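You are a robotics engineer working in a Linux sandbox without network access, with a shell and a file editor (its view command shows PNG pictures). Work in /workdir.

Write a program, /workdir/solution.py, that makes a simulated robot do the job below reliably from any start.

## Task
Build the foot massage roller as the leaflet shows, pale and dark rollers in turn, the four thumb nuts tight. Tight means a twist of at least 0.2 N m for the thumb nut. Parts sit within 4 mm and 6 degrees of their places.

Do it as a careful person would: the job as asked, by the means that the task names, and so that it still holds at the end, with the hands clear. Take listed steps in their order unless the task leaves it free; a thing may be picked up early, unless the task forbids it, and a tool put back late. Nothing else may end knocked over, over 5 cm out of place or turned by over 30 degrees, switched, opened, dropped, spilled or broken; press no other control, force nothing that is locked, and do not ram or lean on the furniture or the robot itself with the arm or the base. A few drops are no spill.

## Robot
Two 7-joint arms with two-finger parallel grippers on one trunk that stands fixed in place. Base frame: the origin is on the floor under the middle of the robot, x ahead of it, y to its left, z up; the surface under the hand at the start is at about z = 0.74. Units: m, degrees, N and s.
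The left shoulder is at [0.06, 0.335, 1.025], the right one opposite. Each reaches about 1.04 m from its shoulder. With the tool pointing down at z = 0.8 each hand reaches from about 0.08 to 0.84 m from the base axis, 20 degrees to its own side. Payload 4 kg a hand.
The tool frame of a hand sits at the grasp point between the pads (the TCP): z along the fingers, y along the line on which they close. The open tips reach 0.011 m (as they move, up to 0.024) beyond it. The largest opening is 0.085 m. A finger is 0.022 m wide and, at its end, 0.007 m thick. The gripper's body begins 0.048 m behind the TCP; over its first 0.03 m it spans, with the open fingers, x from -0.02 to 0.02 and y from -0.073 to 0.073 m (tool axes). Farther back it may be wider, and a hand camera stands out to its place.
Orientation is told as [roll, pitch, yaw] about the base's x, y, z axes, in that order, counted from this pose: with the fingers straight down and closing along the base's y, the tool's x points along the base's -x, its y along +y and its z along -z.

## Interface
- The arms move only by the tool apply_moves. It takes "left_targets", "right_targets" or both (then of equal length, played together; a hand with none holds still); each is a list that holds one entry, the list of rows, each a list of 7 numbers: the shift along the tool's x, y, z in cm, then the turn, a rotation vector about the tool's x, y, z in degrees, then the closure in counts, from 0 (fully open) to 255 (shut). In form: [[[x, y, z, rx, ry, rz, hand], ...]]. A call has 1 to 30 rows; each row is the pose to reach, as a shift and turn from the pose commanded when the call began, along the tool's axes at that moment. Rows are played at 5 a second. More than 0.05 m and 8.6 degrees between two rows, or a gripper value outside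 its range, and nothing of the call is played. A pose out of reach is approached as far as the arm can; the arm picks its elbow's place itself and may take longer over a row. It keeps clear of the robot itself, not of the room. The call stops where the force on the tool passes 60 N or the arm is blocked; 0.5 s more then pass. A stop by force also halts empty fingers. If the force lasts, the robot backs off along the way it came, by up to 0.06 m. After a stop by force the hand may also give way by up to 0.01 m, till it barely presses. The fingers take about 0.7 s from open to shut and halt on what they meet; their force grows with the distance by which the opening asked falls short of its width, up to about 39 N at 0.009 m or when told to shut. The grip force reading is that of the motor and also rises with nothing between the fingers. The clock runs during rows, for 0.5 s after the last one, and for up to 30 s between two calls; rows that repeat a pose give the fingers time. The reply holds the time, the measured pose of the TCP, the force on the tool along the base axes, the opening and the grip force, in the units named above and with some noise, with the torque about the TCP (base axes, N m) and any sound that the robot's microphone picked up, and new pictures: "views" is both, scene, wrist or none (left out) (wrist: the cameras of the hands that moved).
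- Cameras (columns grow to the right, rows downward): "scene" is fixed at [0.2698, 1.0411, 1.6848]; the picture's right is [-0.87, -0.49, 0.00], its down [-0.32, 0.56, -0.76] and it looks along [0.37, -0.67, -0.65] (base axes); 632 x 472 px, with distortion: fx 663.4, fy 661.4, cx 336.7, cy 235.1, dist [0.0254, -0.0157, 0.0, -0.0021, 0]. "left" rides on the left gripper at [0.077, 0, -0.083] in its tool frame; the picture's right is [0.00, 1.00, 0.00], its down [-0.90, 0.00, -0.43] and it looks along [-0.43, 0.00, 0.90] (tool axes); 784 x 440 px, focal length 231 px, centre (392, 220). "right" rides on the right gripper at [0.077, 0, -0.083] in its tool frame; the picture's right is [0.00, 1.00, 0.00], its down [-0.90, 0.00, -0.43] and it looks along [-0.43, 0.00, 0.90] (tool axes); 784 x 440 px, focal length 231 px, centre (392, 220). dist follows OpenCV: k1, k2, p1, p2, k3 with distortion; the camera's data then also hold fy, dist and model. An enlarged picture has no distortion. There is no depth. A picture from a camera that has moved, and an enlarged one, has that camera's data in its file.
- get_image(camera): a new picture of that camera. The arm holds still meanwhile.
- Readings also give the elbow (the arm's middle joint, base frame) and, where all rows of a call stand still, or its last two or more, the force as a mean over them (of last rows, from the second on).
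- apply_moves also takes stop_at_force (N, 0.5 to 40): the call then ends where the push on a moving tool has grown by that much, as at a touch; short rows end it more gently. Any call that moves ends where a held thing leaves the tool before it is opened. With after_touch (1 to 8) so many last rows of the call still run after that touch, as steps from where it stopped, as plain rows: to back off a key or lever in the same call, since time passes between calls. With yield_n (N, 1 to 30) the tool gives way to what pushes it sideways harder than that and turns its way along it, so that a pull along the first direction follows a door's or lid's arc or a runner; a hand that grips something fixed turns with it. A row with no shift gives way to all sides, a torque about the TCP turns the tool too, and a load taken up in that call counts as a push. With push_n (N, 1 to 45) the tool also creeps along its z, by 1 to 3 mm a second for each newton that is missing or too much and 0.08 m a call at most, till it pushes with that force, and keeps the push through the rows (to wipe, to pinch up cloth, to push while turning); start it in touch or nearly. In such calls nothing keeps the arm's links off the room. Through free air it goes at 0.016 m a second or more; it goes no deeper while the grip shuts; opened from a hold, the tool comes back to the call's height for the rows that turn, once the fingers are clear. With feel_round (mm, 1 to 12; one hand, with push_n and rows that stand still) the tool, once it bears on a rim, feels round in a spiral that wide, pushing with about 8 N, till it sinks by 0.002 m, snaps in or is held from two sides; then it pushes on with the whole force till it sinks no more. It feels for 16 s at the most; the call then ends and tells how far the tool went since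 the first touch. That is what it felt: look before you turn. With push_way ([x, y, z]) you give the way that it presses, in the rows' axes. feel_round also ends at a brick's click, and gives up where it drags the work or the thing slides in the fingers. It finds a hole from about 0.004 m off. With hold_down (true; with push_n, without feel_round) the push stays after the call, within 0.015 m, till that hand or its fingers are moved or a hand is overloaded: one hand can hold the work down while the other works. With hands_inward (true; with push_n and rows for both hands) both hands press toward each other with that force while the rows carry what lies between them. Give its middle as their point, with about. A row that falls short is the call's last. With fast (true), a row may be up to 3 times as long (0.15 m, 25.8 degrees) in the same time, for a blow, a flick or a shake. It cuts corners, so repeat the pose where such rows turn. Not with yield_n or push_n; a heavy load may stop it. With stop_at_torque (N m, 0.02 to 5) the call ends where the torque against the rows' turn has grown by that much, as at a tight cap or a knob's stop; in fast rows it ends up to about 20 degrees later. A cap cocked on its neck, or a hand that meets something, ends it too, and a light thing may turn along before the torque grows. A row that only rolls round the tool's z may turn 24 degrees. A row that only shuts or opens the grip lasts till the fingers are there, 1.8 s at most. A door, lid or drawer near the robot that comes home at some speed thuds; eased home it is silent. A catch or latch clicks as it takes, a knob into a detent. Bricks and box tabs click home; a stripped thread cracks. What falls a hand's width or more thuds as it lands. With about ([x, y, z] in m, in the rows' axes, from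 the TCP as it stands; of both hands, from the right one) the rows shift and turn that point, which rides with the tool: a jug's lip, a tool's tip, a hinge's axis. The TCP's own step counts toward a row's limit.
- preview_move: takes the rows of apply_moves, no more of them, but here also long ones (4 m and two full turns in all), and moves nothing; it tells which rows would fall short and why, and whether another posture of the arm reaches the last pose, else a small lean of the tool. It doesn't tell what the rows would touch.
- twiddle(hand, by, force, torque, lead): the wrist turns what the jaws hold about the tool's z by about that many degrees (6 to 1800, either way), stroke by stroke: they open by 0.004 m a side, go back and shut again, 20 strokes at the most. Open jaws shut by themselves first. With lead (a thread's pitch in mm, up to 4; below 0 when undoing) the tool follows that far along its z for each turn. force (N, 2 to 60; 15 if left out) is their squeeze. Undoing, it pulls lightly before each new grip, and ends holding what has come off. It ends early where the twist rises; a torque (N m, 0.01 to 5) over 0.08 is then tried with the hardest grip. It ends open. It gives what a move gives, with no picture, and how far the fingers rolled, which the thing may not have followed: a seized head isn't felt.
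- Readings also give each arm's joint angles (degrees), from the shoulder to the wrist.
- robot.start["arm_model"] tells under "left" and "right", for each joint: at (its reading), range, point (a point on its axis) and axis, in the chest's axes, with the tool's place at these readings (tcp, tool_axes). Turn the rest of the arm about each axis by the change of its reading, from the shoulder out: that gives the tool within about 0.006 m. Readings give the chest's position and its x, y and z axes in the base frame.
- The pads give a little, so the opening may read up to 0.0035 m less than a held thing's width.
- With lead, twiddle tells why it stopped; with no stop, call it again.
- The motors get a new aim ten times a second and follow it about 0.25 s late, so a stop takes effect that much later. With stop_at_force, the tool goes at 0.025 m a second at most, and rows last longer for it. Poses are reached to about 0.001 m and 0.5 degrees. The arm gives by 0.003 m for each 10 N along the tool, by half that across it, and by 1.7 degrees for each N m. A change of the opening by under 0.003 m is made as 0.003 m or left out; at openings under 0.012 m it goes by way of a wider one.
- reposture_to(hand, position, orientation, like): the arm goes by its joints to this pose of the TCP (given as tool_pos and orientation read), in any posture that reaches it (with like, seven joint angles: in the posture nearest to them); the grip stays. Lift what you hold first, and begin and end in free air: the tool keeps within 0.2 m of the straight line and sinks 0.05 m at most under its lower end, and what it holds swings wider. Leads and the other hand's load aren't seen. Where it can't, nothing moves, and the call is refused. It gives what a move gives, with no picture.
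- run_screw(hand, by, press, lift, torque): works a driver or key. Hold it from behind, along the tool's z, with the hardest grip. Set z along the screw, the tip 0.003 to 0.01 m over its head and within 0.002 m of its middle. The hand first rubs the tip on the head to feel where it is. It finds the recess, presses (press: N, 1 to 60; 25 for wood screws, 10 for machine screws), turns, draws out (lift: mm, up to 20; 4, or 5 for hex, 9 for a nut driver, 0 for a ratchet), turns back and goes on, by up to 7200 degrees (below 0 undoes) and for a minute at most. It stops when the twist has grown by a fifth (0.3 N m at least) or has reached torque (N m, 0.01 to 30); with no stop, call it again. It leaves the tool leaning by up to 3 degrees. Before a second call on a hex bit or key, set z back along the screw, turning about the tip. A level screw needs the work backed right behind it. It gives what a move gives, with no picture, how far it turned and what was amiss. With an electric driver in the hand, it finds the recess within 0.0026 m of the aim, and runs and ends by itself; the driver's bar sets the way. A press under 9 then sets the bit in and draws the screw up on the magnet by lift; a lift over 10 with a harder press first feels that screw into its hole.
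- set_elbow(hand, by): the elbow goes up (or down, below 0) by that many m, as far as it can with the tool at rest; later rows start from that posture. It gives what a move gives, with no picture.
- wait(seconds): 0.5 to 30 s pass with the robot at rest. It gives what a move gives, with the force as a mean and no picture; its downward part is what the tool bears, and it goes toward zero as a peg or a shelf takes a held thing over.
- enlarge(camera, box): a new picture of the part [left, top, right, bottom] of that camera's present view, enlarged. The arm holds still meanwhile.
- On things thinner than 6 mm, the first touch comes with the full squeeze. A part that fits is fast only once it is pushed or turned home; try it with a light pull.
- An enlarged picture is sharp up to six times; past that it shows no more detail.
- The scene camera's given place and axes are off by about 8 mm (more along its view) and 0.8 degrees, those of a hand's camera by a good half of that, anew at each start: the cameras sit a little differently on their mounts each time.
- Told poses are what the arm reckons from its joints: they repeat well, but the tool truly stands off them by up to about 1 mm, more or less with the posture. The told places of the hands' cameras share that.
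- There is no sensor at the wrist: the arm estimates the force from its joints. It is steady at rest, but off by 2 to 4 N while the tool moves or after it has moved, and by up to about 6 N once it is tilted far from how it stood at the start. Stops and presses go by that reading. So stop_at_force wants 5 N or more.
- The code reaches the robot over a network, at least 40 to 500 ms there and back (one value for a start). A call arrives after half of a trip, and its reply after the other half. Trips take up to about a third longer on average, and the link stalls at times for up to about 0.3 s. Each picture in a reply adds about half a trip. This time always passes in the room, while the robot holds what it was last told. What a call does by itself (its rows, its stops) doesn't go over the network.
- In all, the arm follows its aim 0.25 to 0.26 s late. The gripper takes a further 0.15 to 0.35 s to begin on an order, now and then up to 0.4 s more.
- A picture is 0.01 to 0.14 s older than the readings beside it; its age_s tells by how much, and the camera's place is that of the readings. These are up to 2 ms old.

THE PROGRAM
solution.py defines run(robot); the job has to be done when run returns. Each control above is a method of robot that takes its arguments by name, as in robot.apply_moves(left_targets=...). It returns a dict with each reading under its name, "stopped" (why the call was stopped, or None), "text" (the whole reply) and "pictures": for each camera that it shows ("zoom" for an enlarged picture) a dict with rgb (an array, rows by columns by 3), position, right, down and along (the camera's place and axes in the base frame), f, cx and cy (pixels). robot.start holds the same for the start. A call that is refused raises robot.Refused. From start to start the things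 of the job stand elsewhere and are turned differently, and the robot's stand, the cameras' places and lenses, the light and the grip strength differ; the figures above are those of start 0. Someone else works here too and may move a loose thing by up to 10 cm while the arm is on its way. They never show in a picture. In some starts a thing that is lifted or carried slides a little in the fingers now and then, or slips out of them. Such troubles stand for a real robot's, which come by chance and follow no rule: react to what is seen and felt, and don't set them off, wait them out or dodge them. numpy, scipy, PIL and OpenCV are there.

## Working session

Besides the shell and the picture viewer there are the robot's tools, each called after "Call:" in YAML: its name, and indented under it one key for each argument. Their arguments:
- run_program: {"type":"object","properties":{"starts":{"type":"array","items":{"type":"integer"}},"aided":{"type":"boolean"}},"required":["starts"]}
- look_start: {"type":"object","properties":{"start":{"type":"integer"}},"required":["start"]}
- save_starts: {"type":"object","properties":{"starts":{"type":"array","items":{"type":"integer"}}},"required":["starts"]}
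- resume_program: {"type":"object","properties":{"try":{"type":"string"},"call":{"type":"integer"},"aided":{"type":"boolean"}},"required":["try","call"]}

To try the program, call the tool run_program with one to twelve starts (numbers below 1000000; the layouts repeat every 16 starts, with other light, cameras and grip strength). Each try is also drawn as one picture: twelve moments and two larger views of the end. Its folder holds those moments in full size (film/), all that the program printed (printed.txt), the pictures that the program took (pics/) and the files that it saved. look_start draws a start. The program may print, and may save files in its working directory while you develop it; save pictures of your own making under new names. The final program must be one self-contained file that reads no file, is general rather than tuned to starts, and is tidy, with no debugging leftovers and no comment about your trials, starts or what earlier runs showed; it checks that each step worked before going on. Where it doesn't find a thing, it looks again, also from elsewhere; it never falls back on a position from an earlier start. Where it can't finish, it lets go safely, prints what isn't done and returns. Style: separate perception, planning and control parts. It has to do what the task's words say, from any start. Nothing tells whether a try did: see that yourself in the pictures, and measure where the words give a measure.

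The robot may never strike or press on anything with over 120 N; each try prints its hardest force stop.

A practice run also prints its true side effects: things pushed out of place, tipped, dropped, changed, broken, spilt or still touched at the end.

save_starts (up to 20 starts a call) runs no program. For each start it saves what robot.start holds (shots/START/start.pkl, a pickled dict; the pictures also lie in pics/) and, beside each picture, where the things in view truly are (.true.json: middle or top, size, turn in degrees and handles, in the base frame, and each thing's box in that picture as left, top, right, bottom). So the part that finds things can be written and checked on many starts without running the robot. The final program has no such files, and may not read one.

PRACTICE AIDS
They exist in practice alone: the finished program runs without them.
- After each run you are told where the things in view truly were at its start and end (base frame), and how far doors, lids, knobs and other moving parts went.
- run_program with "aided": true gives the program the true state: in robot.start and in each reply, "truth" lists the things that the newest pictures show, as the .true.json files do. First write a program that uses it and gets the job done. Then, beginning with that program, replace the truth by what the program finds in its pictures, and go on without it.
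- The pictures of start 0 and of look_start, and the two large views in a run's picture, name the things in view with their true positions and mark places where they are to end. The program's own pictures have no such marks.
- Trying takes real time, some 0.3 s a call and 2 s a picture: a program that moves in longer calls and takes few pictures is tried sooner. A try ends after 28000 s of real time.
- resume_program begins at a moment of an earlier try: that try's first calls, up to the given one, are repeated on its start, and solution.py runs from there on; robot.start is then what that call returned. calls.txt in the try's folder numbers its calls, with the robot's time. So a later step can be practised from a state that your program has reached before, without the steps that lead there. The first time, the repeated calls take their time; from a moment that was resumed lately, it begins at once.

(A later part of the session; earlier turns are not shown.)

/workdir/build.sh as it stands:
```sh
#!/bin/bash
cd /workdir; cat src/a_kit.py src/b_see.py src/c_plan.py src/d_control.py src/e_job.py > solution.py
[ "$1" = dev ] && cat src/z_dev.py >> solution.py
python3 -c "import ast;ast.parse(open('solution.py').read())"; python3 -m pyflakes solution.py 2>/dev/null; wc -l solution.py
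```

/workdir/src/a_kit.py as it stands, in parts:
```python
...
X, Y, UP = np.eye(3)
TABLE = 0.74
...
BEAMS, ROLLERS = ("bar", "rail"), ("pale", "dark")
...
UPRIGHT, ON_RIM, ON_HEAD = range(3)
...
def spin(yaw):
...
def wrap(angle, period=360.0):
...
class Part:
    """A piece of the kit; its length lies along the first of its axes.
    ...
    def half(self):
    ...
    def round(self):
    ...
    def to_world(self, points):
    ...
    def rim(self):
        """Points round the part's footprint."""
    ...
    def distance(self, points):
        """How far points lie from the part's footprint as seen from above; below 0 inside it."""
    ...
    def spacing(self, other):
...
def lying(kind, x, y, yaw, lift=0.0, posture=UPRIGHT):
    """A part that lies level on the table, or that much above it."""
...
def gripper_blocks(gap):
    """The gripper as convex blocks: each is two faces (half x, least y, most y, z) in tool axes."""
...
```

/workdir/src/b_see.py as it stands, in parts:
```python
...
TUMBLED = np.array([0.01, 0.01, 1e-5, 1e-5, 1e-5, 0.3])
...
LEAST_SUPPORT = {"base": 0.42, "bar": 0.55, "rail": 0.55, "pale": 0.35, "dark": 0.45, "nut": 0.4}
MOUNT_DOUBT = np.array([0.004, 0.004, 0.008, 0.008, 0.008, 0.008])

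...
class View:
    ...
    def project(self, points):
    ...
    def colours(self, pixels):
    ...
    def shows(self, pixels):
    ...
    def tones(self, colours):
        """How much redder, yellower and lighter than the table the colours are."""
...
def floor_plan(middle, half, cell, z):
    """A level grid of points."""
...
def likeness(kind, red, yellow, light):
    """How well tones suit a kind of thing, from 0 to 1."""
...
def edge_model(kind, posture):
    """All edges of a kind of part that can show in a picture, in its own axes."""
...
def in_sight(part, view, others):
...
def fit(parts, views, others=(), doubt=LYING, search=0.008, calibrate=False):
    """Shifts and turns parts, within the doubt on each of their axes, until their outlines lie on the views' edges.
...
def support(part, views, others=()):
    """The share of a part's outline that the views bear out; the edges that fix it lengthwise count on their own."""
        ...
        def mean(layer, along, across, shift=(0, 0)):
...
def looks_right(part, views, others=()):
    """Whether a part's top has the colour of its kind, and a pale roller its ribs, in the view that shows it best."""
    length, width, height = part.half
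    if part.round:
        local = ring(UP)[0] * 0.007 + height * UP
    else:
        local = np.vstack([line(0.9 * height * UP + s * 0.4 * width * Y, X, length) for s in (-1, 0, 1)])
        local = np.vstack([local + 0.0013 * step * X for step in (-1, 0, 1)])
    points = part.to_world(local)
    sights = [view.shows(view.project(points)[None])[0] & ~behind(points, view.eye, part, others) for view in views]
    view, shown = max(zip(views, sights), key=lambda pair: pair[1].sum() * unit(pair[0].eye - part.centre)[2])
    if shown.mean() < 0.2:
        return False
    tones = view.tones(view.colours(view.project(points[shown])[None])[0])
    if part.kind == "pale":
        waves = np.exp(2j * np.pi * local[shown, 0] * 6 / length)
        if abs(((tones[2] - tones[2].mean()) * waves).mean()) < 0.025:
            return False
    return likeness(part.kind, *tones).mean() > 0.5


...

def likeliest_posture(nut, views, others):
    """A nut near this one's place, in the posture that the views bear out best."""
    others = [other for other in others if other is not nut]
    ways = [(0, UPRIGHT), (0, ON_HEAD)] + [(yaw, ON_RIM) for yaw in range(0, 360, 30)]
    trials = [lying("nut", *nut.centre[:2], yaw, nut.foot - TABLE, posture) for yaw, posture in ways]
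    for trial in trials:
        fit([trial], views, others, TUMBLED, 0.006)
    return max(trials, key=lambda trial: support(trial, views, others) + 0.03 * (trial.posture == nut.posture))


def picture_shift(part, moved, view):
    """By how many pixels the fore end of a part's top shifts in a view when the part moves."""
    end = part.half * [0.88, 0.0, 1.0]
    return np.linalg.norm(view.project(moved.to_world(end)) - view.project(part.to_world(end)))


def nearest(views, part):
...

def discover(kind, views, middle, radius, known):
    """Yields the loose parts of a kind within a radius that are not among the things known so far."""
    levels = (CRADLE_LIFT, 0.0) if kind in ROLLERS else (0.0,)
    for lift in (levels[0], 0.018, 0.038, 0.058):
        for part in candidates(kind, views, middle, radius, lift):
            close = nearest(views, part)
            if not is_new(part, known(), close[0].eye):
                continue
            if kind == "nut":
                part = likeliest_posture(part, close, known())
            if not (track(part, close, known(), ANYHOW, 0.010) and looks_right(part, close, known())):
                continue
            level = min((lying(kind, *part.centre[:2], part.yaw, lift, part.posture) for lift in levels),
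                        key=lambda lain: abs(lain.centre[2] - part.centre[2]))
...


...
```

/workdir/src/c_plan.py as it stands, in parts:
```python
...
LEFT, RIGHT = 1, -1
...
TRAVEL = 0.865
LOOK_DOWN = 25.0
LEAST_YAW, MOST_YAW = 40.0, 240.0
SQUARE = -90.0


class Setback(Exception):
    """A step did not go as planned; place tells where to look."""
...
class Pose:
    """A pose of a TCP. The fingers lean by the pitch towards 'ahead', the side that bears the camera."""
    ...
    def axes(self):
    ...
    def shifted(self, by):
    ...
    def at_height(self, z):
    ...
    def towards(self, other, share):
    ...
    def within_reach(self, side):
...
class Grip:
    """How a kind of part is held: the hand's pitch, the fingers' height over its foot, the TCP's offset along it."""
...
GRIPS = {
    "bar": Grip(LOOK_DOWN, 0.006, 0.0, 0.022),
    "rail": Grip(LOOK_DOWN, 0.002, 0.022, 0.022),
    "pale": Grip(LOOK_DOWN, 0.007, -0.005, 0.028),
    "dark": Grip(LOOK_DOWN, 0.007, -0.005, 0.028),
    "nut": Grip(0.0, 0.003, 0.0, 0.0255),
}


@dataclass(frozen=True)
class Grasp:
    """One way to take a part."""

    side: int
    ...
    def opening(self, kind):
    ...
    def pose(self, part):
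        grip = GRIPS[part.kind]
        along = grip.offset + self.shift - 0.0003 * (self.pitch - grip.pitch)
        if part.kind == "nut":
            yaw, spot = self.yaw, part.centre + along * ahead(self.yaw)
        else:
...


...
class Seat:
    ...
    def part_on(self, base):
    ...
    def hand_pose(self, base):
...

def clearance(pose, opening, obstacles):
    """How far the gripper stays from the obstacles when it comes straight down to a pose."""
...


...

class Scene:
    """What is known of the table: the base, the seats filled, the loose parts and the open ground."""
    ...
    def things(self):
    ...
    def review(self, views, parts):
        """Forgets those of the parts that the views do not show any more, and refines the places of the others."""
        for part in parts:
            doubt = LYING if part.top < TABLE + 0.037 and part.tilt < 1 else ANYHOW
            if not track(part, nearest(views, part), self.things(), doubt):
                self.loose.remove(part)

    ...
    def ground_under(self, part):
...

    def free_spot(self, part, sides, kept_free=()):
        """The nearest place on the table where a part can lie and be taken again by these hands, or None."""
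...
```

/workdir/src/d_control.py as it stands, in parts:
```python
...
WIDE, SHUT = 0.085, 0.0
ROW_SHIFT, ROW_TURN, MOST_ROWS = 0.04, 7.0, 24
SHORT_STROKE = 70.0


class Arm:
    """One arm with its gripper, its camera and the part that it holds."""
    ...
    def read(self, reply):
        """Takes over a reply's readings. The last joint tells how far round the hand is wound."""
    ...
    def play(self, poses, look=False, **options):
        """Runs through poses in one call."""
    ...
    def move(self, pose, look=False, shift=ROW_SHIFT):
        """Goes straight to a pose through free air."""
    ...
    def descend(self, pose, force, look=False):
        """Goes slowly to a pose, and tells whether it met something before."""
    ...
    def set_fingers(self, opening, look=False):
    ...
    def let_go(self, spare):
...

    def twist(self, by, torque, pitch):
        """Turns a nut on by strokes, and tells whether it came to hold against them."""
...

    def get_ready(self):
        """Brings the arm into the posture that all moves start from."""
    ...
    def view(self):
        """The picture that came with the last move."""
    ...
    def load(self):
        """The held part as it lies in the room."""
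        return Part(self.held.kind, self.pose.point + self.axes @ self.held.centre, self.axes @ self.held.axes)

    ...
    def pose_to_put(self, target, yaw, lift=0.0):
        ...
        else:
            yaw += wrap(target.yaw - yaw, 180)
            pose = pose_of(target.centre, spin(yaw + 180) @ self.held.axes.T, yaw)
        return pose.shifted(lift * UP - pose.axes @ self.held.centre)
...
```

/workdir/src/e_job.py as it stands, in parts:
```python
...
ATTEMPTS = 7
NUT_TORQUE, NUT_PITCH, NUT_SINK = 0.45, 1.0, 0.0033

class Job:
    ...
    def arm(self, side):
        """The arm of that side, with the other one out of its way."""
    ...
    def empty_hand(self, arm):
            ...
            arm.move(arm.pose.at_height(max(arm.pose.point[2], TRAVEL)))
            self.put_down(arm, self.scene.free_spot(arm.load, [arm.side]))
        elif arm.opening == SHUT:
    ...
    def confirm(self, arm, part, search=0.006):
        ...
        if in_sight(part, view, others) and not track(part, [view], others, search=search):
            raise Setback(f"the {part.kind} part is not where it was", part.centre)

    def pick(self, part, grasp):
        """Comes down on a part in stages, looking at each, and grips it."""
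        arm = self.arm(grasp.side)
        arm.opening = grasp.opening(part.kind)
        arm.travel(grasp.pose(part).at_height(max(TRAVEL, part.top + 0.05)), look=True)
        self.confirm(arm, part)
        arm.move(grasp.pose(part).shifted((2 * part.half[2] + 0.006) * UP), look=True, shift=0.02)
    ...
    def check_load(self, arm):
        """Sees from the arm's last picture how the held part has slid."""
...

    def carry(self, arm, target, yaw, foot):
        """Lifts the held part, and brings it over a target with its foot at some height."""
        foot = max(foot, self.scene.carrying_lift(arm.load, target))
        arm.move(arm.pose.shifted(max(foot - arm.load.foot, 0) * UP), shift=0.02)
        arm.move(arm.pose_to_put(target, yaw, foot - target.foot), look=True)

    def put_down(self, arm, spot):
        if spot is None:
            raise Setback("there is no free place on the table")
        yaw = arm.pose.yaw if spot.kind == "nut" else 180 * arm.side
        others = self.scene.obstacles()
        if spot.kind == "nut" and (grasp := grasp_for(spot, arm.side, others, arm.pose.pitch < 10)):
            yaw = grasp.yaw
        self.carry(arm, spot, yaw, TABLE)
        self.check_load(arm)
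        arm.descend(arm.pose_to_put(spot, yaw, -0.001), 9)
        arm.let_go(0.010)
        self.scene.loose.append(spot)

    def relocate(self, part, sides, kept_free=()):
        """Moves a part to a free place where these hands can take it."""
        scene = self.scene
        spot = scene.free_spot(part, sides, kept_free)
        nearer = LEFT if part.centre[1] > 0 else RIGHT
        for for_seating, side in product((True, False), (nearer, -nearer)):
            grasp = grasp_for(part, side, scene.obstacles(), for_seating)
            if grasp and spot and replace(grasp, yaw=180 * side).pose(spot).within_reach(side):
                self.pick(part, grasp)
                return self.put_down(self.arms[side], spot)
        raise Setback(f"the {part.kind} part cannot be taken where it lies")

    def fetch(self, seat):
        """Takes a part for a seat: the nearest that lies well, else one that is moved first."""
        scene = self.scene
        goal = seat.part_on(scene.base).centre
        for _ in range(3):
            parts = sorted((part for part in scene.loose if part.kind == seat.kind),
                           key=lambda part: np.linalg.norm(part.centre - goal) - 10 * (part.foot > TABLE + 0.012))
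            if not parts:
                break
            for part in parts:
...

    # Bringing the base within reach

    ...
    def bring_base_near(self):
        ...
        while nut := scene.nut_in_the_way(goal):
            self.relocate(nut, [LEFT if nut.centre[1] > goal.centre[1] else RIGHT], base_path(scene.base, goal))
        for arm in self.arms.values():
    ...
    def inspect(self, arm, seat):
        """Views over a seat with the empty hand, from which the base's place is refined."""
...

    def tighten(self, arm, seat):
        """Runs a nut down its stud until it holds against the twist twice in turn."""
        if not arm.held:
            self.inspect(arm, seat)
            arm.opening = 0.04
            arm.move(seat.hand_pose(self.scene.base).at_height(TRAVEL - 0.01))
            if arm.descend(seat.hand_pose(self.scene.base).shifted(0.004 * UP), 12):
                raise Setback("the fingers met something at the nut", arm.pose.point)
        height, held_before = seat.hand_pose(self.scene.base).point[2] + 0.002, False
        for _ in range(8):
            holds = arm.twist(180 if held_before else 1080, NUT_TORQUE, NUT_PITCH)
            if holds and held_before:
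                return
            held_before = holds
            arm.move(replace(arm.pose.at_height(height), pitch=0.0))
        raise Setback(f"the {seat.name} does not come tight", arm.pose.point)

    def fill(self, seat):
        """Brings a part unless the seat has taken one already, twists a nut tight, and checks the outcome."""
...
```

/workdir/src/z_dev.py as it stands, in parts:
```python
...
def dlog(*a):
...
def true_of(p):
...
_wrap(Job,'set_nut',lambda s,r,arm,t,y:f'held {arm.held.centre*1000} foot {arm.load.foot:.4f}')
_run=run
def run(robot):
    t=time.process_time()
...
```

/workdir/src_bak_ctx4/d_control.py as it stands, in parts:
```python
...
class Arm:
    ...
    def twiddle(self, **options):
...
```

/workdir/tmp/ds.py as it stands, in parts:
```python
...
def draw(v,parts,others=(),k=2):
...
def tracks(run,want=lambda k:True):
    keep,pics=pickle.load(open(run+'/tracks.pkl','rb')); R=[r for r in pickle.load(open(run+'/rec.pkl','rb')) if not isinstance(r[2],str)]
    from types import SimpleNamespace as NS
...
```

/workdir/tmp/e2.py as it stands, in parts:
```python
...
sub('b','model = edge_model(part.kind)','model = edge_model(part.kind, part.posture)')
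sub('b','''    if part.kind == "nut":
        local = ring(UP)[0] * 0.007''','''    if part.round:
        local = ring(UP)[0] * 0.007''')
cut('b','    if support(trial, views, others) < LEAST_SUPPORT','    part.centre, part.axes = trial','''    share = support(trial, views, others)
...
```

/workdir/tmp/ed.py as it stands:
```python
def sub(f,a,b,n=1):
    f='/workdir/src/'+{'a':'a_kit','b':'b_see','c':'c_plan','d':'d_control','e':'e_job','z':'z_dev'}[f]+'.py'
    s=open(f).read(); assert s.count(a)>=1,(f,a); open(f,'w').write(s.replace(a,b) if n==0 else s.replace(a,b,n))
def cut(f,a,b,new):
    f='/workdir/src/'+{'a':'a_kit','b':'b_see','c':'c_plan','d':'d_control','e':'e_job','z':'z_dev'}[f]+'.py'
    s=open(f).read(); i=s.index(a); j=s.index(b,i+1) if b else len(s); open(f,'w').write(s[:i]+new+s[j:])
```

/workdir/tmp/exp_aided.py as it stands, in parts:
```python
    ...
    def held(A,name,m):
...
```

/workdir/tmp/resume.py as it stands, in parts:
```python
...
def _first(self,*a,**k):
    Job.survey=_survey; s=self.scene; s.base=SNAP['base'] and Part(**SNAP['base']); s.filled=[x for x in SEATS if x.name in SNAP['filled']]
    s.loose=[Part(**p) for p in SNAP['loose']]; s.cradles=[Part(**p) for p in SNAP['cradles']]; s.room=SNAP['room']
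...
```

```bash
cd /workdir/tmp && cat > t22.py <<'EOF'
from ds import *
import os,collections
def spill(part,views):
    P=part.to_world(.92*edge_model(part.kind,part.posture)[:,:3]); out=[]
    for v in views:
        u=v.project(P)[None]; out.append((likeness('table',*v.tones(v.colours(u)))*v.shows(u)).mean())
    return np.mean(out)
def cls(q,V,oth):
    oth=[o for o in oth if not(o.kind=='nut' and np.linalg.norm(o.centre-q.centre)<.02)]
    ways=[(0,0),(0,2)]+[(y,1) for y in range(0,360,30)]
    T=[lying('nut',*q.centre[:2],y,0,p) for y,p in ways]
    for t in T: fit([t],V,oth,TUMBLED,.006)
    S=np.array([spill(t,V) for t in T]); b=2+S[2:].argmin(); opp=[s for t,s in zip(T[2:],S[2:]) if abs(wrap(t.yaw-T[b].yaw))>90]
    return S[0],S[1],S[b],min(opp,default=0),T[b].yaw,support(T[0],V,oth),support(T[1],V,oth),T[b].centre
for run in sorted(glob.glob('/workdir/runs/01[57]_*')):
    if not os.path.exists(run+'/tracks.pkl'): continue
    rows=collections.defaultdict(list)
    for k in tracks(run,lambda k:k.kind=='nut' and k.who in('pick','discover','review')):
        if not k.true or k.true['centre'][2]>.76 or np.linalg.norm((k.was.centre-k.true['centre'])[:2])>.012: continue
        tip=k.views[0].gripper[0][:,2].min(); gap=np.linalg.norm(k.views[0].gripper[0].mean(0)-k.views[0].gripper[1].mean(0))
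        stage='far' if k.who!='pick' else 'hover' if tip>.8 else 'low' if tip>.752 else 'at' if gap>.041 else 'shut'
        if stage=='shut': continue
        r=cls(k.was,k.views,k.others)
        if k.true['tilt']>5: print(run[-3:],k.n,stage,len(k.views),k.true['tilt'],np.array(r[:7]),(r[7]-k.true['centre'])*1000)
        else: rows[stage].append((r[0],r[0]-r[2],r[6]-r[5]))
    print(run[-3:],*[f'{w}{len(rows[w])} {np.max(rows[w],0)}' for w in rows])
EOF
python3 t22.py
```

```text
145 hover7 [ 0.   0.  -0.4] low7 [ 0.18  0.18 -0.54] at7 [ 0.24  0.2  -0.5 ]
147 hover5 [ 0.   0.  -0.4] low4 [ 0.33  0.16 -0.54] at4 [ 0.33  0.12 -0.4 ]
148 hover8 [ 0.   0.  -0.4] low8 [ 0.03  0.03 -0.57] at6 [ 0.22  0.17 -0.33]
151 hover9 [ 0.   0.  -0.4] low8 [ 0.01  0.01 -0.53] at5 [ 0.18  0.18 -0.39]
153 hover9 [ 0.   0.  -0.4] low8 [ 0.67  0.18 -0.49] at4 [ 0.33  0.16 -0.33]
160 hover3 [ 0.    0.   -0.36] low3 [ 0.12  0.11 -0.53] at3 [ 0.2   0.18 -0.47]
162 338 hover 1 90 [  0.27   0.22   0.11   0.19 105.14   0.4    0.35] [-2.26  1.16 -0.  ]
162 342 far 4 90 [ 0.26  0.29  0.12  0.24 99.51  0.39  0.31] [-1.44  1.64  0.  ]
162 345 hover 1 90 [  0.26   0.21   0.1    0.19 105.82   0.38   0.36] [-1.99  0.88 -0.  ]
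162 346 low 1 90 [  0.26   0.12   0.01   0.06 -73.79   0.27   0.5 ] [-0.8   2.16  0.  ]
162 351 far 4 90 [  0.26   0.28   0.07   0.24 116.33   0.39   0.31] [0.03 0.22 0.  ]
162 354 hover 1 90 [  0.25   0.21   0.08   0.19 105.57   0.44   0.39] [-1.88  1.21 -0.  ]
162 355 low 1 90 [  0.26   0.13   0.02   0.08 -75.78   0.31   0.57] [-0.75  2.29  0.  ]
162 hover5 [ 0.   0.  -0.4] low5 [ 0.   0.  -0.5] at5 [ 0.    0.   -0.43] far7 [ 0.   0.  -0.4]
166 hover10 [ 0.   0.  -0.4] low10 [ 0.21  0.18 -0.51] at5 [ 0.27  0.15 -0.36]
167 370 hover 1 180 [   0.      0.      0.      0.   -163.45    0.77    0.75] [ 3.99 -0.99  6.  ]
167 371 low 1 180 [ 0.21  0.25  0.11  0.3  66.97  0.52  0.85] [ 4.  -4.6  6. ]
167 372 at 1 180 [ 0.4   0.35  0.27  0.42 17.19  0.35  0.88] [ 3.34 -3.38  6.  ]
167 hover7 [ 0.   0.  -0.4] low6 [ 0.2   0.18 -0.53] at4 [ 0.31  0.18 -0.53] far3 [ 0.   -0.   -0.37]
```

```bash
cd /workdir/tmp && cat > t23.py <<'EOF'
from ds import *
ims=[]
for k in tracks('/workdir/runs/017_start162',lambda k:k.kind=='nut' and k.n in(338,346,351) and abs(k.was.centre[1]-.09)<.01):
    q=lying('nut',*k.true['centre'][:2],116,0,1); fit([q],k.views,(),TUMBLED,.004); print(k.n,(q.centre-k.true['centre'])*1000,q.yaw,support(q,k.views))
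    for v in k.views:
        s=6 if k.n==346 else 10; u=((v.project(q.centre))*s).astype(int); ims.append(draw(v,[q],(),s)[u[1]-200:u[1]+200,u[0]-200:u[0]+200])
cv2.imwrite('a.png',np.vstack([np.hstack(ims[:3]),np.hstack(ims[3:6])]))
EOF
python3 t23.py
```

```text
338 [-1.24  1.68 -0.  ] 116.38164808783475 0.6590909090909091
346 [-0.09 -0.06 -0.  ] 115.23654673433575 0.898876404494382
351 [0.11 0.21 0.  ] 116.79284590904318 0.6558441558441559
```

View /workdir/tmp/a.png

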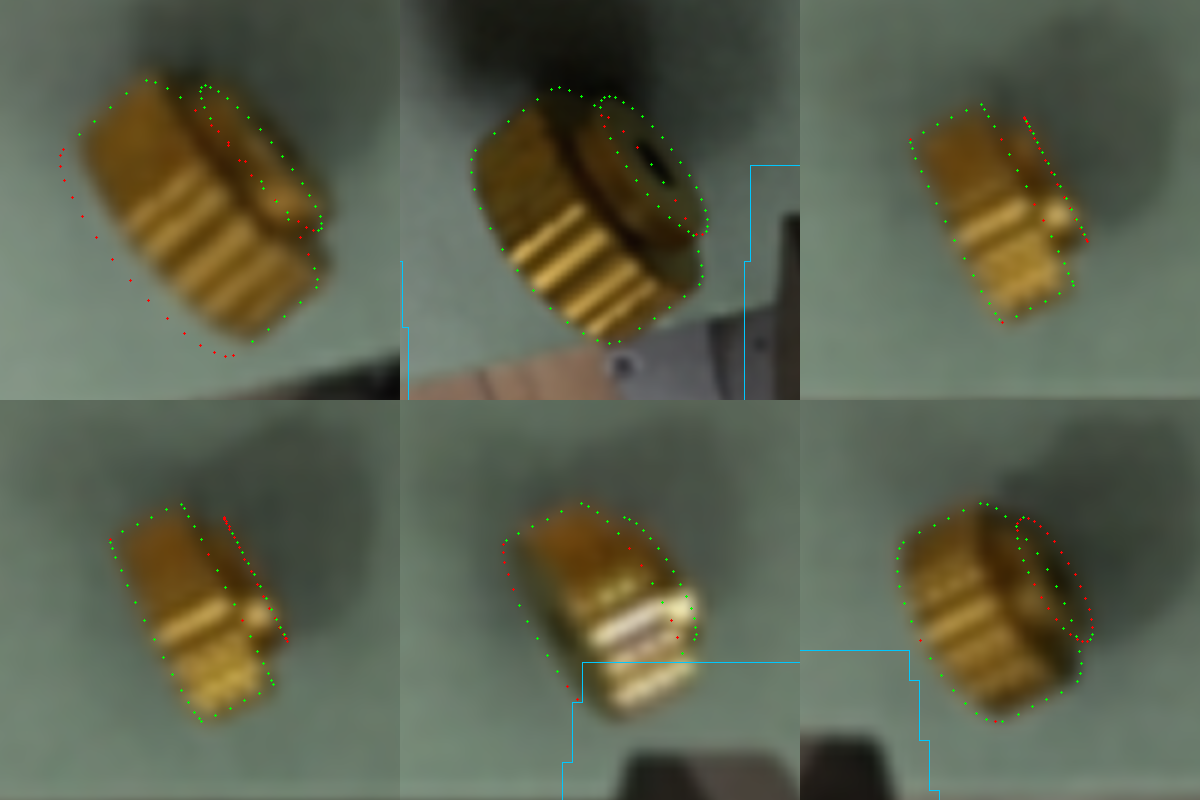

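```bash
cd /workdir/tmp && cat > e3.py <<'EOF'
from ed import *
cut('b','def likeliest_posture(','def picture_shift','''def spill(part, views):
    """The share of a part's edges that would lie over bare table in the views, were the part a little smaller."""
    points = part.to_world(0.92 * edge_model(part.kind, part.posture)[:, :3])
    tones = [view.tones(view.colours(view.project(points)[None])) for view in views]
    return np.mean([likeness("table", red, yellow, light) * (light < 0.5) for red, yellow, light in tones])


def tell_posture(nut, views, others):
    """Gives a nut the posture that the views bear out best. From close by it mirrors too much to tell a rim."""
    others = [other for other in others if other is not nut]
    afar = np.linalg.norm(views[0].eye - nut.centre) > 0.16
    ways = [(0, UPRIGHT), (0, ON_HEAD)] + [(yaw, ON_RIM) for yaw in range(0, 360, 30) if afar]
    trials = [lying("nut", *nut.centre[:2], yaw, nut.foot - TABLE, posture) for yaw, posture in ways]
    for trial in trials:
        fit([trial], views, others, TUMBLED, 0.006)
    best = max(trials, key=lambda trial: support(trial, views, others) - 2 * afar * spill(trial, views)
               + POSTURE_HANDICAP[trial.posture] + 0.06 * (trial.posture == nut.posture))
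    if afar or nut.round:
        nut.centre, nut.axes, nut.posture = best.centre, best.axes, best.posture


''')
sub('b','MOUNT_DOUBT = ','POSTURE_HANDICAP = {UPRIGHT: 0.0, ON_RIM: -0.1, ON_HEAD: 0.18}\nMOUNT_DOUBT = ')
sub('b','part = likeliest_posture(part, close, known())','tell_posture(part, close, known())')
# ---- planning
sub('c','SQUARE = -90.0\n','SQUARE = -90.0\nTURNED_PITCH = 68.0\n')
sub('c','''    "nut": Grip(0.0, 0.003, 0.0, 0.0255),
}
''','''    "nut": Grip(0.0, 0.003, 0.0, 0.0255),
}
TURNING_GRIPS = {ON_RIM: Grip(0.0, 0.003, 0.005, 0.0255), ON_HEAD: Grip(-15.0, 0.002, 0.003, 0.0255)}


def grip_for(part):
    return TURNING_GRIPS.get(part.posture, GRIPS[part.kind])
''')
cut('c','''        grip = GRIPS[part.kind]
        along =''','''            yaw, spot = self.yaw''','''        grip = grip_for(part)
        along = grip.offset + self.shift - 0.0003 * (self.pitch - grip.pitch)
        if part.round:
''')
cut('c','def clearance(','class Scene','''@cache
def hand_cloud(opening):
    """Points all over the gripper, the wrist behind it and its camera, in tool axes."""
    wrist = np.array([[sx * 0.046, sy * 0.046, z] for z in (-0.10, -0.26) for sx, sy in product((-1, 1), repeat=2)])
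    camera = np.array([[x, y, z] for z in (-0.065, -0.11) for x, y in product((0.04, 0.095), (-0.05, 0.05))])
    shares = np.linspace(0, 1, 5)[:, None, None]
    faces = [block[:4] + shares * (block[4:] - block[:4]) for block in [*gripper_blocks(opening), wrist, camera]]
    return np.vstack([(face + np.roll(face, step, 1)) / 2 for face in faces for step in (0, 1, 2)]).reshape(-1, 3)


def clearance(pose, opening, obstacles):
    """How far the hand stays from the obstacles when it comes straight down to a pose."""
    cloud = hand_cloud(opening) @ pose.axes.T + pose.point
    return min(np.maximum(thing.distance(cloud), cloud[:, 2] - thing.top).min() for thing in obstacles)


def grasp_for(part, side, obstacles, proper):
    """The best way for a hand to take a part, or None.

    A proper grasp is one from which the part can be seated, or a nut turned towards upright.
    """
    grip = grip_for(part)
    if part.round:
        yaws = np.arange(45.0, 226.0, 15.0)
    else:
        period = 360 if proper and part.posture == ON_RIM else 180
        yaws = [yaw for yaw in np.arange((side * part.yaw + 180) % period, MOST_YAW, period) if yaw >= LEAST_YAW]
    pitches = (grip.pitch,) if proper else (max(grip.pitch, 0.0), LOOK_DOWN, 40.0)
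    shifts = (0.0, -0.025, 0.025, -0.075, 0.075, -0.11) if part.kind in BEAMS and not proper else (0.0,)
    obstacles = [thing for thing in obstacles if thing is not part]
    best, best_merit = None, -np.inf
    for yaw, pitch, shift, spare in product(yaws, pitches, shifts, (0.014, 0.008)):
        grasp = Grasp(side, side * yaw, pitch, shift, spare)
        pose = grasp.pose(part)
        if not pose.within_reach(side):
            continue
        room = clearance(pose, grasp.opening(part.kind), obstacles)
        merit = min(room, 0.008) + 0.6 * spare - 0.03 * abs(shift) - 1e-4 * pitch - 1e-5 * abs(yaw - 120)
        if room > 0.001 and merit > best_merit:
            best, best_merit = grasp, merit
    return best


def turning_pose(spot, side):
    """About the pose in which a hand lays a nut down on a spot, turned by a quarter."""
    return Pose(np.array([*spot.centre[:2], TABLE + 0.02]), 90.0 * side, TURNED_PITCH)


''')
sub('c','''        for part in parts:
            doubt =''','''        for part in parts:
            if part.kind == "nut" and part.foot < TABLE + 0.005:
                tell_posture(part, nearest(views, part), self.things())
            doubt =''')
cut('c','    def free_spot(',None,'''    def free_spot(self, part, side, kept_free=()):
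        """The nearest place on the table where a part can lie and be properly taken by a hand, or None.

        A nut that is not upright needs room to be turned, and to roll.
        """
        others = [thing for thing in self.obstacles() if thing is not part] + list(kept_free)
        grid = floor_plan(self.MIDDLE, self.EXTENT, 0.01, TABLE).reshape(-1, 3)
        room = 0.02 if part.posture == UPRIGHT else 0.055
        grid = grid[np.min([thing.distance(grid) for thing in others], 0) > part.half[1] + room]
        for x, y, _ in grid[np.argsort(np.linalg.norm(grid - part.centre, axis=1))]:
            spot = lying(part.kind, x, y, 0.0, posture=part.posture)
            turn = turning_pose(spot, side)
            if (self.ground_under(spot) > room - 0.002 and min(spot.spacing(thing) for thing in others) > 0.02
                    and (part.posture == UPRIGHT or (turn.within_reach(side) and clearance(turn, 0.04, others) > 0.01))
                    and grasp_for(spot, side, others, True)):
                return spot
        return None

    def carrying_height(self, start, end, load):
        """The least height of the TCP at which the hand and its load (in tool axes) pass over all between two poses."""
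        underside = load.rim() - load.half[2] * load.axes[:, 2]
        cloud = np.vstack([hand_cloud(0.03), underside, load.centre])
        poses = [start.towards(end, share) for share in np.linspace(0, 1, 40)]
        swept = np.vstack([cloud @ pose.axes.T + pose.point * [1, 1, 0] for pose in poses])
        tops = [thing.top - swept[thing.distance(swept) < 0.008, 2].min(initial=1.0) for thing in self.obstacles()]
        return max(tops + [TABLE - swept[:, 2].min()]) + (0.012 if load.kind == "nut" else 0.020)
''')
# ---- control
cut('d','    def twist(','    def get_ready','''    def run_down(self, by, torque, pitch):
        """Turns a nut on by strokes, as far as one call takes it."""
        self.held = None
        self.read(self.robot.twiddle(hand=self.name, by=by, force=15, torque=torque, lead=pitch))
        self.opening = max(self.gap, 0.038)

    def wring(self):
        """Turns the nut between the fingers on in small steps with the hardest grip; gives the twist that it bore."""
        def twists(count):
            for _ in range(count):
                self.play([replace(self.pose, yaw=self.pose.yaw - 4)] * 3)
                yield self.reply[f"{self.name}_torque"][2]

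        idle = np.mean(list(twists(2)))
        self.set_fingers(SHUT)
        if abs(self.gap - GRIPS["nut"].width) > 0.003:
            raise Setback("the fingers have lost the nut", self.pose.point)
        borne = sorted(twists(8))[-3] - idle
        self.set_fingers(0.038)
        return borne

''')
sub('d','SHORT_STROKE = 70.0\n','')
cut('d','''        return Part(self.held.kind, self.pose.point''','''        else:
            yaw += wrap(target.yaw''','''        return replace(self.held, centre=self.pose.point + self.axes @ self.held.centre, axes=self.axes @ self.held.axes)

    @load.setter
    def load(self, part):
        self.held = replace(part, centre=(part.centre - self.pose.point) @ self.axes, axes=self.axes.T @ part.axes)

    def pose_to_put(self, target, yaw, lift=0.0):
        """The pose with about that yaw in which the held part lies on a target, or so high above it."""
        if target.kind == "nut":
            pose = Pose(target.centre, yaw, round(self.pose.pitch / 5) * 5 if target.posture == self.held.posture else TURNED_PITCH)
''')
# ---- job
sub('e','NUT_TORQUE, NUT_PITCH, NUT_SINK = 0.45, 1.0, 0.0033','TIGHT, NUT_TORQUE, NUT_PITCH, NUT_SINK = 0.2, 0.35, 1.0, 0.0033')
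sub('e','self.scene.free_spot(arm.load, [arm.side])','self.scene.free_spot(arm.load, arm.side)')
sub('e','''            raise Setback(f"the {part.kind} part is not where it was", part.centre)

''','''            raise Setback(f"the {part.kind} part is not where it was", part.centre)
        if part.kind == "nut" and part.foot < TABLE + 0.005 and in_sight(part, view, others):
            before = replace(part)
            tell_posture(part, [view], others)
            if part.posture != before.posture or (not part.round and part.axes[:, 0] @ before.axes[:, 0] < 0.7):
                raise Setback("the nut lies otherwise than it seemed", part.centre)

''')
sub('e','''        if part.kind == "nut":
            part.axes = spin(arm.pose.yaw + 180)
        elif part.axes[:, 0] @ forward < 0:''','''        if part.round:
            part.axes = spin(arm.pose.yaw + 180)
        elif part.kind != "nut" and part.axes[:, 0] @ forward < 0:''')
cut('e','    def carry(','    # Bringing the base','''    def carry(self, arm, target, yaw, foot):
        """Lifts the held part, and brings it over a target with its foot at some height or more."""
        end = arm.pose_to_put(target, yaw, foot - target.foot)
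        height = max(end.point[2], self.scene.carrying_height(arm.pose, end, arm.held))
        arm.move(arm.pose.at_height(max(height, arm.pose.point[2])), shift=0.02)
        arm.move(end.at_height(height), look=True)

    def put_down(self, arm, spot, turned=False):
        """Lays the held part on a spot; a nut may be turned towards upright by a quarter as well."""
        if spot is None:
            raise Setback("there is no free place on the table")
        yaw = 180 * arm.side
        if spot.posture != UPRIGHT:
            yaw = arm.side * (90 if arm.held.axes[0, 0] > 0 else 230)
        elif spot.kind == "nut" and (grasp := grasp_for(spot, arm.side, self.scene.obstacles(), arm.pose.pitch < 10)):
            yaw = grasp.yaw
        self.carry(arm, spot, yaw, TABLE)
        self.check_load(arm)
        if spot.kind == "nut":
            spot = lying("nut", *spot.centre[:2], arm.load.yaw, posture=spot.posture - turned)
        if turned:
            arm.move(arm.pose_to_put(spot, yaw, 0.015))
        arm.descend(arm.pose_to_put(spot, yaw, -0.001), 9)
        arm.let_go(0.010)
        self.scene.loose.append(spot)

    def relocate(self, part, side, kept_free=()):
        """Moves a part to a free place where a hand can take it, or a nut one step nearer to lying upright."""
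        scene = self.scene
        for proper, mover in product((True, False), (side, -side)):
            grasp = grasp_for(part, mover, scene.obstacles(), proper)
            spot = grasp and scene.free_spot(part, side if part.posture == UPRIGHT else mover, kept_free)
            if spot and replace(grasp, yaw=180 * mover).pose(spot).within_reach(mover):
                self.pick(part, grasp)
                return self.put_down(self.arms[mover], spot, turned=proper and part.posture != UPRIGHT)
        raise Setback(f"the {part.kind} part cannot be taken where it lies")

    def fetch(self, seat):
        """Takes a part for a seat: the nearest that lies well, else one that is moved first."""
        scene = self.scene
        goal = seat.part_on(scene.base).centre
        for _ in range(6):
            parts = sorted((part for part in scene.loose if part.kind == seat.kind),
                           key=lambda part: np.linalg.norm(part.centre - goal) - 10 * (part.foot > TABLE + 0.012))
            if not parts:
                break
            for part in parts:
                level = part.posture == UPRIGHT and (part.tilt < 4 or part.kind != "nut")
                if level and (grasp := grasp_for(part, seat.side, scene.obstacles(), True)):
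                    return self.pick(part, grasp)
            self.relocate(parts[0], seat.side)
        raise Setback(f"no {seat.kind} part is at hand")

''')
sub('e','self.relocate(nut, [LEFT if nut.centre[1] > goal.centre[1] else RIGHT],','self.relocate(nut, LEFT if nut.centre[1] > goal.centre[1] else RIGHT,')
cut('e','    def tighten(','    def fill(','''    def tighten(self, arm, seat):
        """Runs a nut down its stud until it bears a twist that counts as tight."""
        if not arm.held:
            self.inspect(arm, seat)
        pose = seat.hand_pose(self.scene.base).shifted(0.0015 * UP)
        if not arm.held:
            arm.opening = 0.04
            arm.move(pose.at_height(TRAVEL - 0.01))
            if arm.descend(pose, 12):
                raise Setback("the fingers met something at the nut", pose.point)
        for _ in range(7):
            arm.run_down(1080, NUT_TORQUE, NUT_PITCH)
            arm.move(replace(pose, point=arm.pose.point).at_height(pose.point[2]))
            if arm.wring() > TIGHT:
                return
        raise Setback(f"the {seat.name} does not come tight", pose.point)

''')
sub('z',"_run=run\n","""_wring=Arm.wring
def wring(s):
    n=len(REC); r=_wring(s); dlog('   wring',f'{r:.2f}',[x[2][s.name+'_torque'][2] for x in REC[n:]],'grip',max([x[2][s.name+'_gripper_force'] for x in REC[n:]],default=0)); return r
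Arm.wring=wring
_tell=tell_posture
def tell_posture(nut,views,others):
    was=nut.posture; _tell(nut,views,others)
    if was or nut.posture: dlog('   posture',was,'->',nut.posture,nut.centre*1000,f'{nut.yaw:.0f}',true_of(nut))
_run=run
""")
EOF
python3 e3.py && cd .. && ./build.sh dev && cd tmp && cat > t22.py <<'EOF'
from ds import *
import os,collections
for run in sorted(glob.glob('/workdir/runs/01[57]_*')):
    if not os.path.exists(run+'/tracks.pkl'): continue
    n=0; bad=[]
    for k in tracks(run,lambda k:k.kind=='nut' and k.who in('pick','discover','review')):
        if not k.true or k.true['centre'][2]>.76 or np.linalg.norm((k.was.centre-k.true['centre'])[:2])>.012: continue
        gap=np.linalg.norm(k.views[0].gripper[0].mean(0)-k.views[0].gripper[1].mean(0))
        if gap<.041: continue
        oth=[o for o in k.others if not(o.kind=='nut' and np.linalg.norm(o.centre-k.was.centre)<.02)]
        q=lying('nut',*k.was.centre[:2],0); tell_posture(q,k.views,oth); n+=1
        if k.true['tilt']>5 or q.posture: bad.append((k.n,k.who[:3],k.true['tilt'],q.posture,round(q.yaw),np.linalg.norm(q.centre-k.true['centre']).round(4).item()))
    print(run[-3:],n,bad)
EOF
python3 t22.py
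```

```text
1594 solution.py
145 21 []
147 13 []
148 22 []
151 22 []
153 21 []
160 9 []
162 29 [(338, 'pic', 90, 1, 105, 0.0025), (342, 'rev', 90, 1, 100, 0.0022), (345, 'pic', 90, 1, 106, 0.0022), (346, 'pic', 90, 2, 0, 0.0072), (351, 'rev', 90, 1, 116, 0.0002), (354, 'pic', 90, 1, 106, 0.0022), (355, 'pic', 90, 2, 0, 0.0068)]
166 25 []
167 23 [(370, 'pic', 180, 2, 0, 0.0008), (371, 'pic', 180, 2, 0, 0.0008), (372, 'pic', 180, 2, 0, 0.0007)]
```

```bash
cd /workdir && sed -i 's/Job.survey=_survey; s=self.scene;/Job.survey=_survey; self.calibrated=True; s=self.scene;/' tmp/resume.py && ./build.sh dev && python3 tmp/resume.py runs/017_start167 361 && echo "ATTEMPTS=3; SEATS=SEATS[:11]" >> solution.py
```

```text
1594 solution.py
```

Call:
resume_program:
  try: "017_start167"
  call: 361
  aided: true

```text
start 167: the program ran to its end; ended at 1571 s after 68 calls; force stops 0; side effects: none; picture: runs/018_start167/film.png
truly, at the start (base frame, m): roller base middle [0.797, 0.047, 0.775], turned -110.0 degrees; notched bar middle [0.756, 0.253, 0.755], turned -5.0 degrees; top rail middle [0.741, 0.394, 0.746], turned 1.0 degrees; notched bar middle [0.715, 0.317, 0.755], turned 0.0 degrees; top rail middle [0.81, 0.465, 0.746], turned -3.0 degrees; ribbed roller middle [0.737, -0.185, 0.762], turned -98.0 degrees; studded roller middle [0.715, -0.333, 0.762], turned -98.0 degrees; ribbed roller middle [0.73, -0.234, 0.762], turned -98.0 degrees; studded roller middle [0.708, -0.383, 0.762], turned -98.0 degrees; ribbed roller middle [0.722, -0.284, 0.762], turned -98.0 degrees; thumb nut middle [0.606, 0.134, 0.747], turned -168.0 degrees; thumb nut middle [0.566, 0.057, 0.747], turned -175.0 degrees; thumb nut middle [0.62, 0.084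, 0.747], turned -157.0 degrees; thumb nut middle [0.63, -0.066, 0.747], turned 179.0 degrees
truly, at the end (base frame, m): roller base middle [0.66, 0.03, 0.775], turned -90.0 degrees; notched bar middle [0.72, 0.03, 0.773], turned -90.0 degrees; top rail middle [0.721, 0.029, 0.794], turned -90.0 degrees; notched bar middle [0.601, 0.029, 0.773], turned -90.0 degrees; top rail middle [0.6, 0.029, 0.794], turned -90.0 degrees; ribbed roller middle [0.659, 0.129, 0.782], turned -89.0 degrees; studded roller middle [0.66, 0.079, 0.782], turned -90.0 degrees; ribbed roller middle [0.659, 0.029, 0.782], turned -89.0 degrees; studded roller middle [0.661, -0.021, 0.782], turned -90.0 degrees; ribbed roller middle [0.659, -0.071, 0.782], turned -89.0 degrees; thumb nut middle [0.72, 0.158, 0.807], turned 72.0 degrees; thumb nut middle [0.533, 0.1, 0.747], turned -149.0 degrees; thumb nut middle [0.6, 0.158, 0.807], turned 90.0 degrees; roller rest middle [0.722, -0.284, 0.746], turned -98.0 degrees
The foot massage roller is built.
clock 1570 calls 68 cpu 4
```

```bash
cd /workdir && ls && wc -l src/*.py && cat runs/018_start167/log.txt | tail -60
```

```text
build.sh
devlib.py
exp.py
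mont.py
pics
replay.py
runs
shots
solution.py
src
src_bak_ctx4
start0
tmp
  138 src/a_kit.py
  447 src/b_see.py
  364 src/c_plan.py
  168 src/d_control.py
  409 src/e_job.py
   68 src/z_dev.py
 1594 total
#0 t0 recover the nut part slipped out
#6 t1277   find_base base ok [660.1  29.3 750. ] tilt 0.0 sup 1.00 moved [ 0.7 -0.5  0. ] px 0.9 err[-0.9 -0.7  0. ] dyaw 0.1 truetilt 0
#6 t1277   review nut ok [550.6  10.2 747. ] tilt 0.0 sup 0.97 moved [ 0. -0. -0.] px 0.0 err[-0.4  0.2 -0. ] dyaw 0.0 truetilt 0
#6 t1277   review nut ok [549.8 -40.4 747. ] tilt 0.0 sup 0.97 moved [-0. -0. -0.] px 0.0 err[-0.2  0.6 -0. ] dyaw 0.0 truetilt 0
#6 t1277    posture 0 -> 2 [533.2  98.9 747. ] 0 err[ 0.2 -1.1 -0. ] dyaw 0.0 truetilt 180
#6 t1277   discover nut ok [533.3  99.1 745.1] tilt 4.0 sup 0.73 moved [ 0.1  0.2 -1.9] px 0.3 err[ 0.3 -0.9 -1.9] dyaw 0.0 truetilt 180
#6 t1277   discover nut ok [533.2  98.9 747. ] tilt 0.0 sup 0.74 moved [-0.1 -0.2 -0. ] px 0.2 err[ 0.2 -1.1 -0. ] dyaw 0.0 truetilt 180
#6 t1277 fill near left nut
#8 t1286   inspect base ok [660.5  29.9 750. ] tilt 0.0 sup 1.00 moved [-0.6  0.3 -0. ] px 7.5 err[-0.5 -0.1  0. ] dyaw 0.0 truetilt 0
#8 t1286 pick nut[550.6  10.2 747. ] -0 Grasp(side=1, yaw=np.float64(180.0), pitch=0.0, shift=0.0, spare=0.014)
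#9 t1290   pick nut ok [550.5   9.8 747. ] tilt 0.0 sup 1.00 moved [-0.1 -0.4  0. ] px 0.5 err[-0.5 -0.2 -0. ] dyaw 0.0 truetilt 0
#10 t1292   pick nut ok [550.3  10.1 747. ] tilt 0.0 sup 1.00 moved [-0.3  0.3  0. ] px 0.7 err[-0.7  0.1 -0. ] dyaw 0.0 truetilt 0
#11 t1294     apply_m {'stop_at_force': 12} z 0.7667 F [0.4, -0.8, 0.6] gap 0.0396 
#14 t1297    settle [ 0.4 -0.6  0.4] 0.30
#15 t1298   pick nut ok [550.    9.4 747. ] tilt 0.0 sup 0.88 moved [-0.2 -0.8 -0. ] px 1.6 err[-1.  -0.6 -0. ] dyaw 0.0 truetilt 1
#17 t1304   check_load nut ok [601.3 157.8 840.5] tilt 1.0 sup 0.69 moved [ 0.2  0.  -0.9] px 2.0 err[-0.7  0.8 -1.5] dyaw 0.0 truetilt 1
#21 t1309    settle [ 0.7 -0.2 -0. ] 0.06
#22 t1310     apply_m {'stop_at_force': 6} z 0.8332 F [-0.3, 0.9, 0.8] gap 0.0256 
#22 t1310   check_load nut ok [600.  158.  812.3] tilt 1.0 sup 0.82 moved [0.1 0.2 0.3] px 0.4 err[-0.  -0.  -0.7] dyaw 0.0 truetilt 0
#22 t1310    set_nut held [-0.2  0.5 21.2] foot 0.8047
#23 t1372     twiddle {'hand': 'left', 'by': 1080, 'force': 15, 'torque': 0.35, 'lead': 1.0} z 0.8316 F [1.0, 0.2, 0.4] gap 0.0384  fingers rolled: 840.0 strokes: 6
#36 t1395    wring -0.01 [0.08, 0.12, 0.08, 0.06, 0.07, -0.04, 0.1, 0.15, 0.09, 0.04, -0.02, -0.01] grip 28.1
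#37 t1455     twiddle {'hand': 'left', 'by': 1080, 'force': 15, 'torque': 0.35, 'lead': 1.0} z 0.826 F [0.3, 0.3, -0.9] gap 0.0388  fingers rolled: 800.0 strokes: 5
#50 t1476    wring 0.03 [0.14, 0.09, -0.02, -0.06, 0.04, 0.07, 0.14, 0.07, 0.15, 0.08, 0.18, 0.1] grip 28.2
#51 t1542     twiddle {'hand': 'left', 'by': 1080, 'force': 15, 'torque': 0.35, 'lead': 1.0} z 0.8275 F [0.6, 0.7, -0.2] gap 0.0396 the twist at the wrist rose to the torque asked for fingers rolled: 563.0 strokes: 7
#64 t1562    wring 0.31 [0.06, 0.08, 0.01, 0.34, 0.39, 0.3, 0.4, 0.38, 0.27, 0.26, 0.13, 0.16] grip 28.2
#67 t1568   inspect base ok [661.2  30.  750. ] tilt 0.0 sup 1.00 moved [-0.1  0.7 -0. ] px 4.4 err[1.2 0.  0. ] dyaw 0.2 truetilt 0
#67 t1568   seated nut ok [600.4 157.7 806.4] tilt 0.2 sup 0.83 moved [ 0.1 -0.3 -0.6] px 0.9 err[ 0.4 -0.3 -0.6] dyaw 0.0 truetilt 0
```

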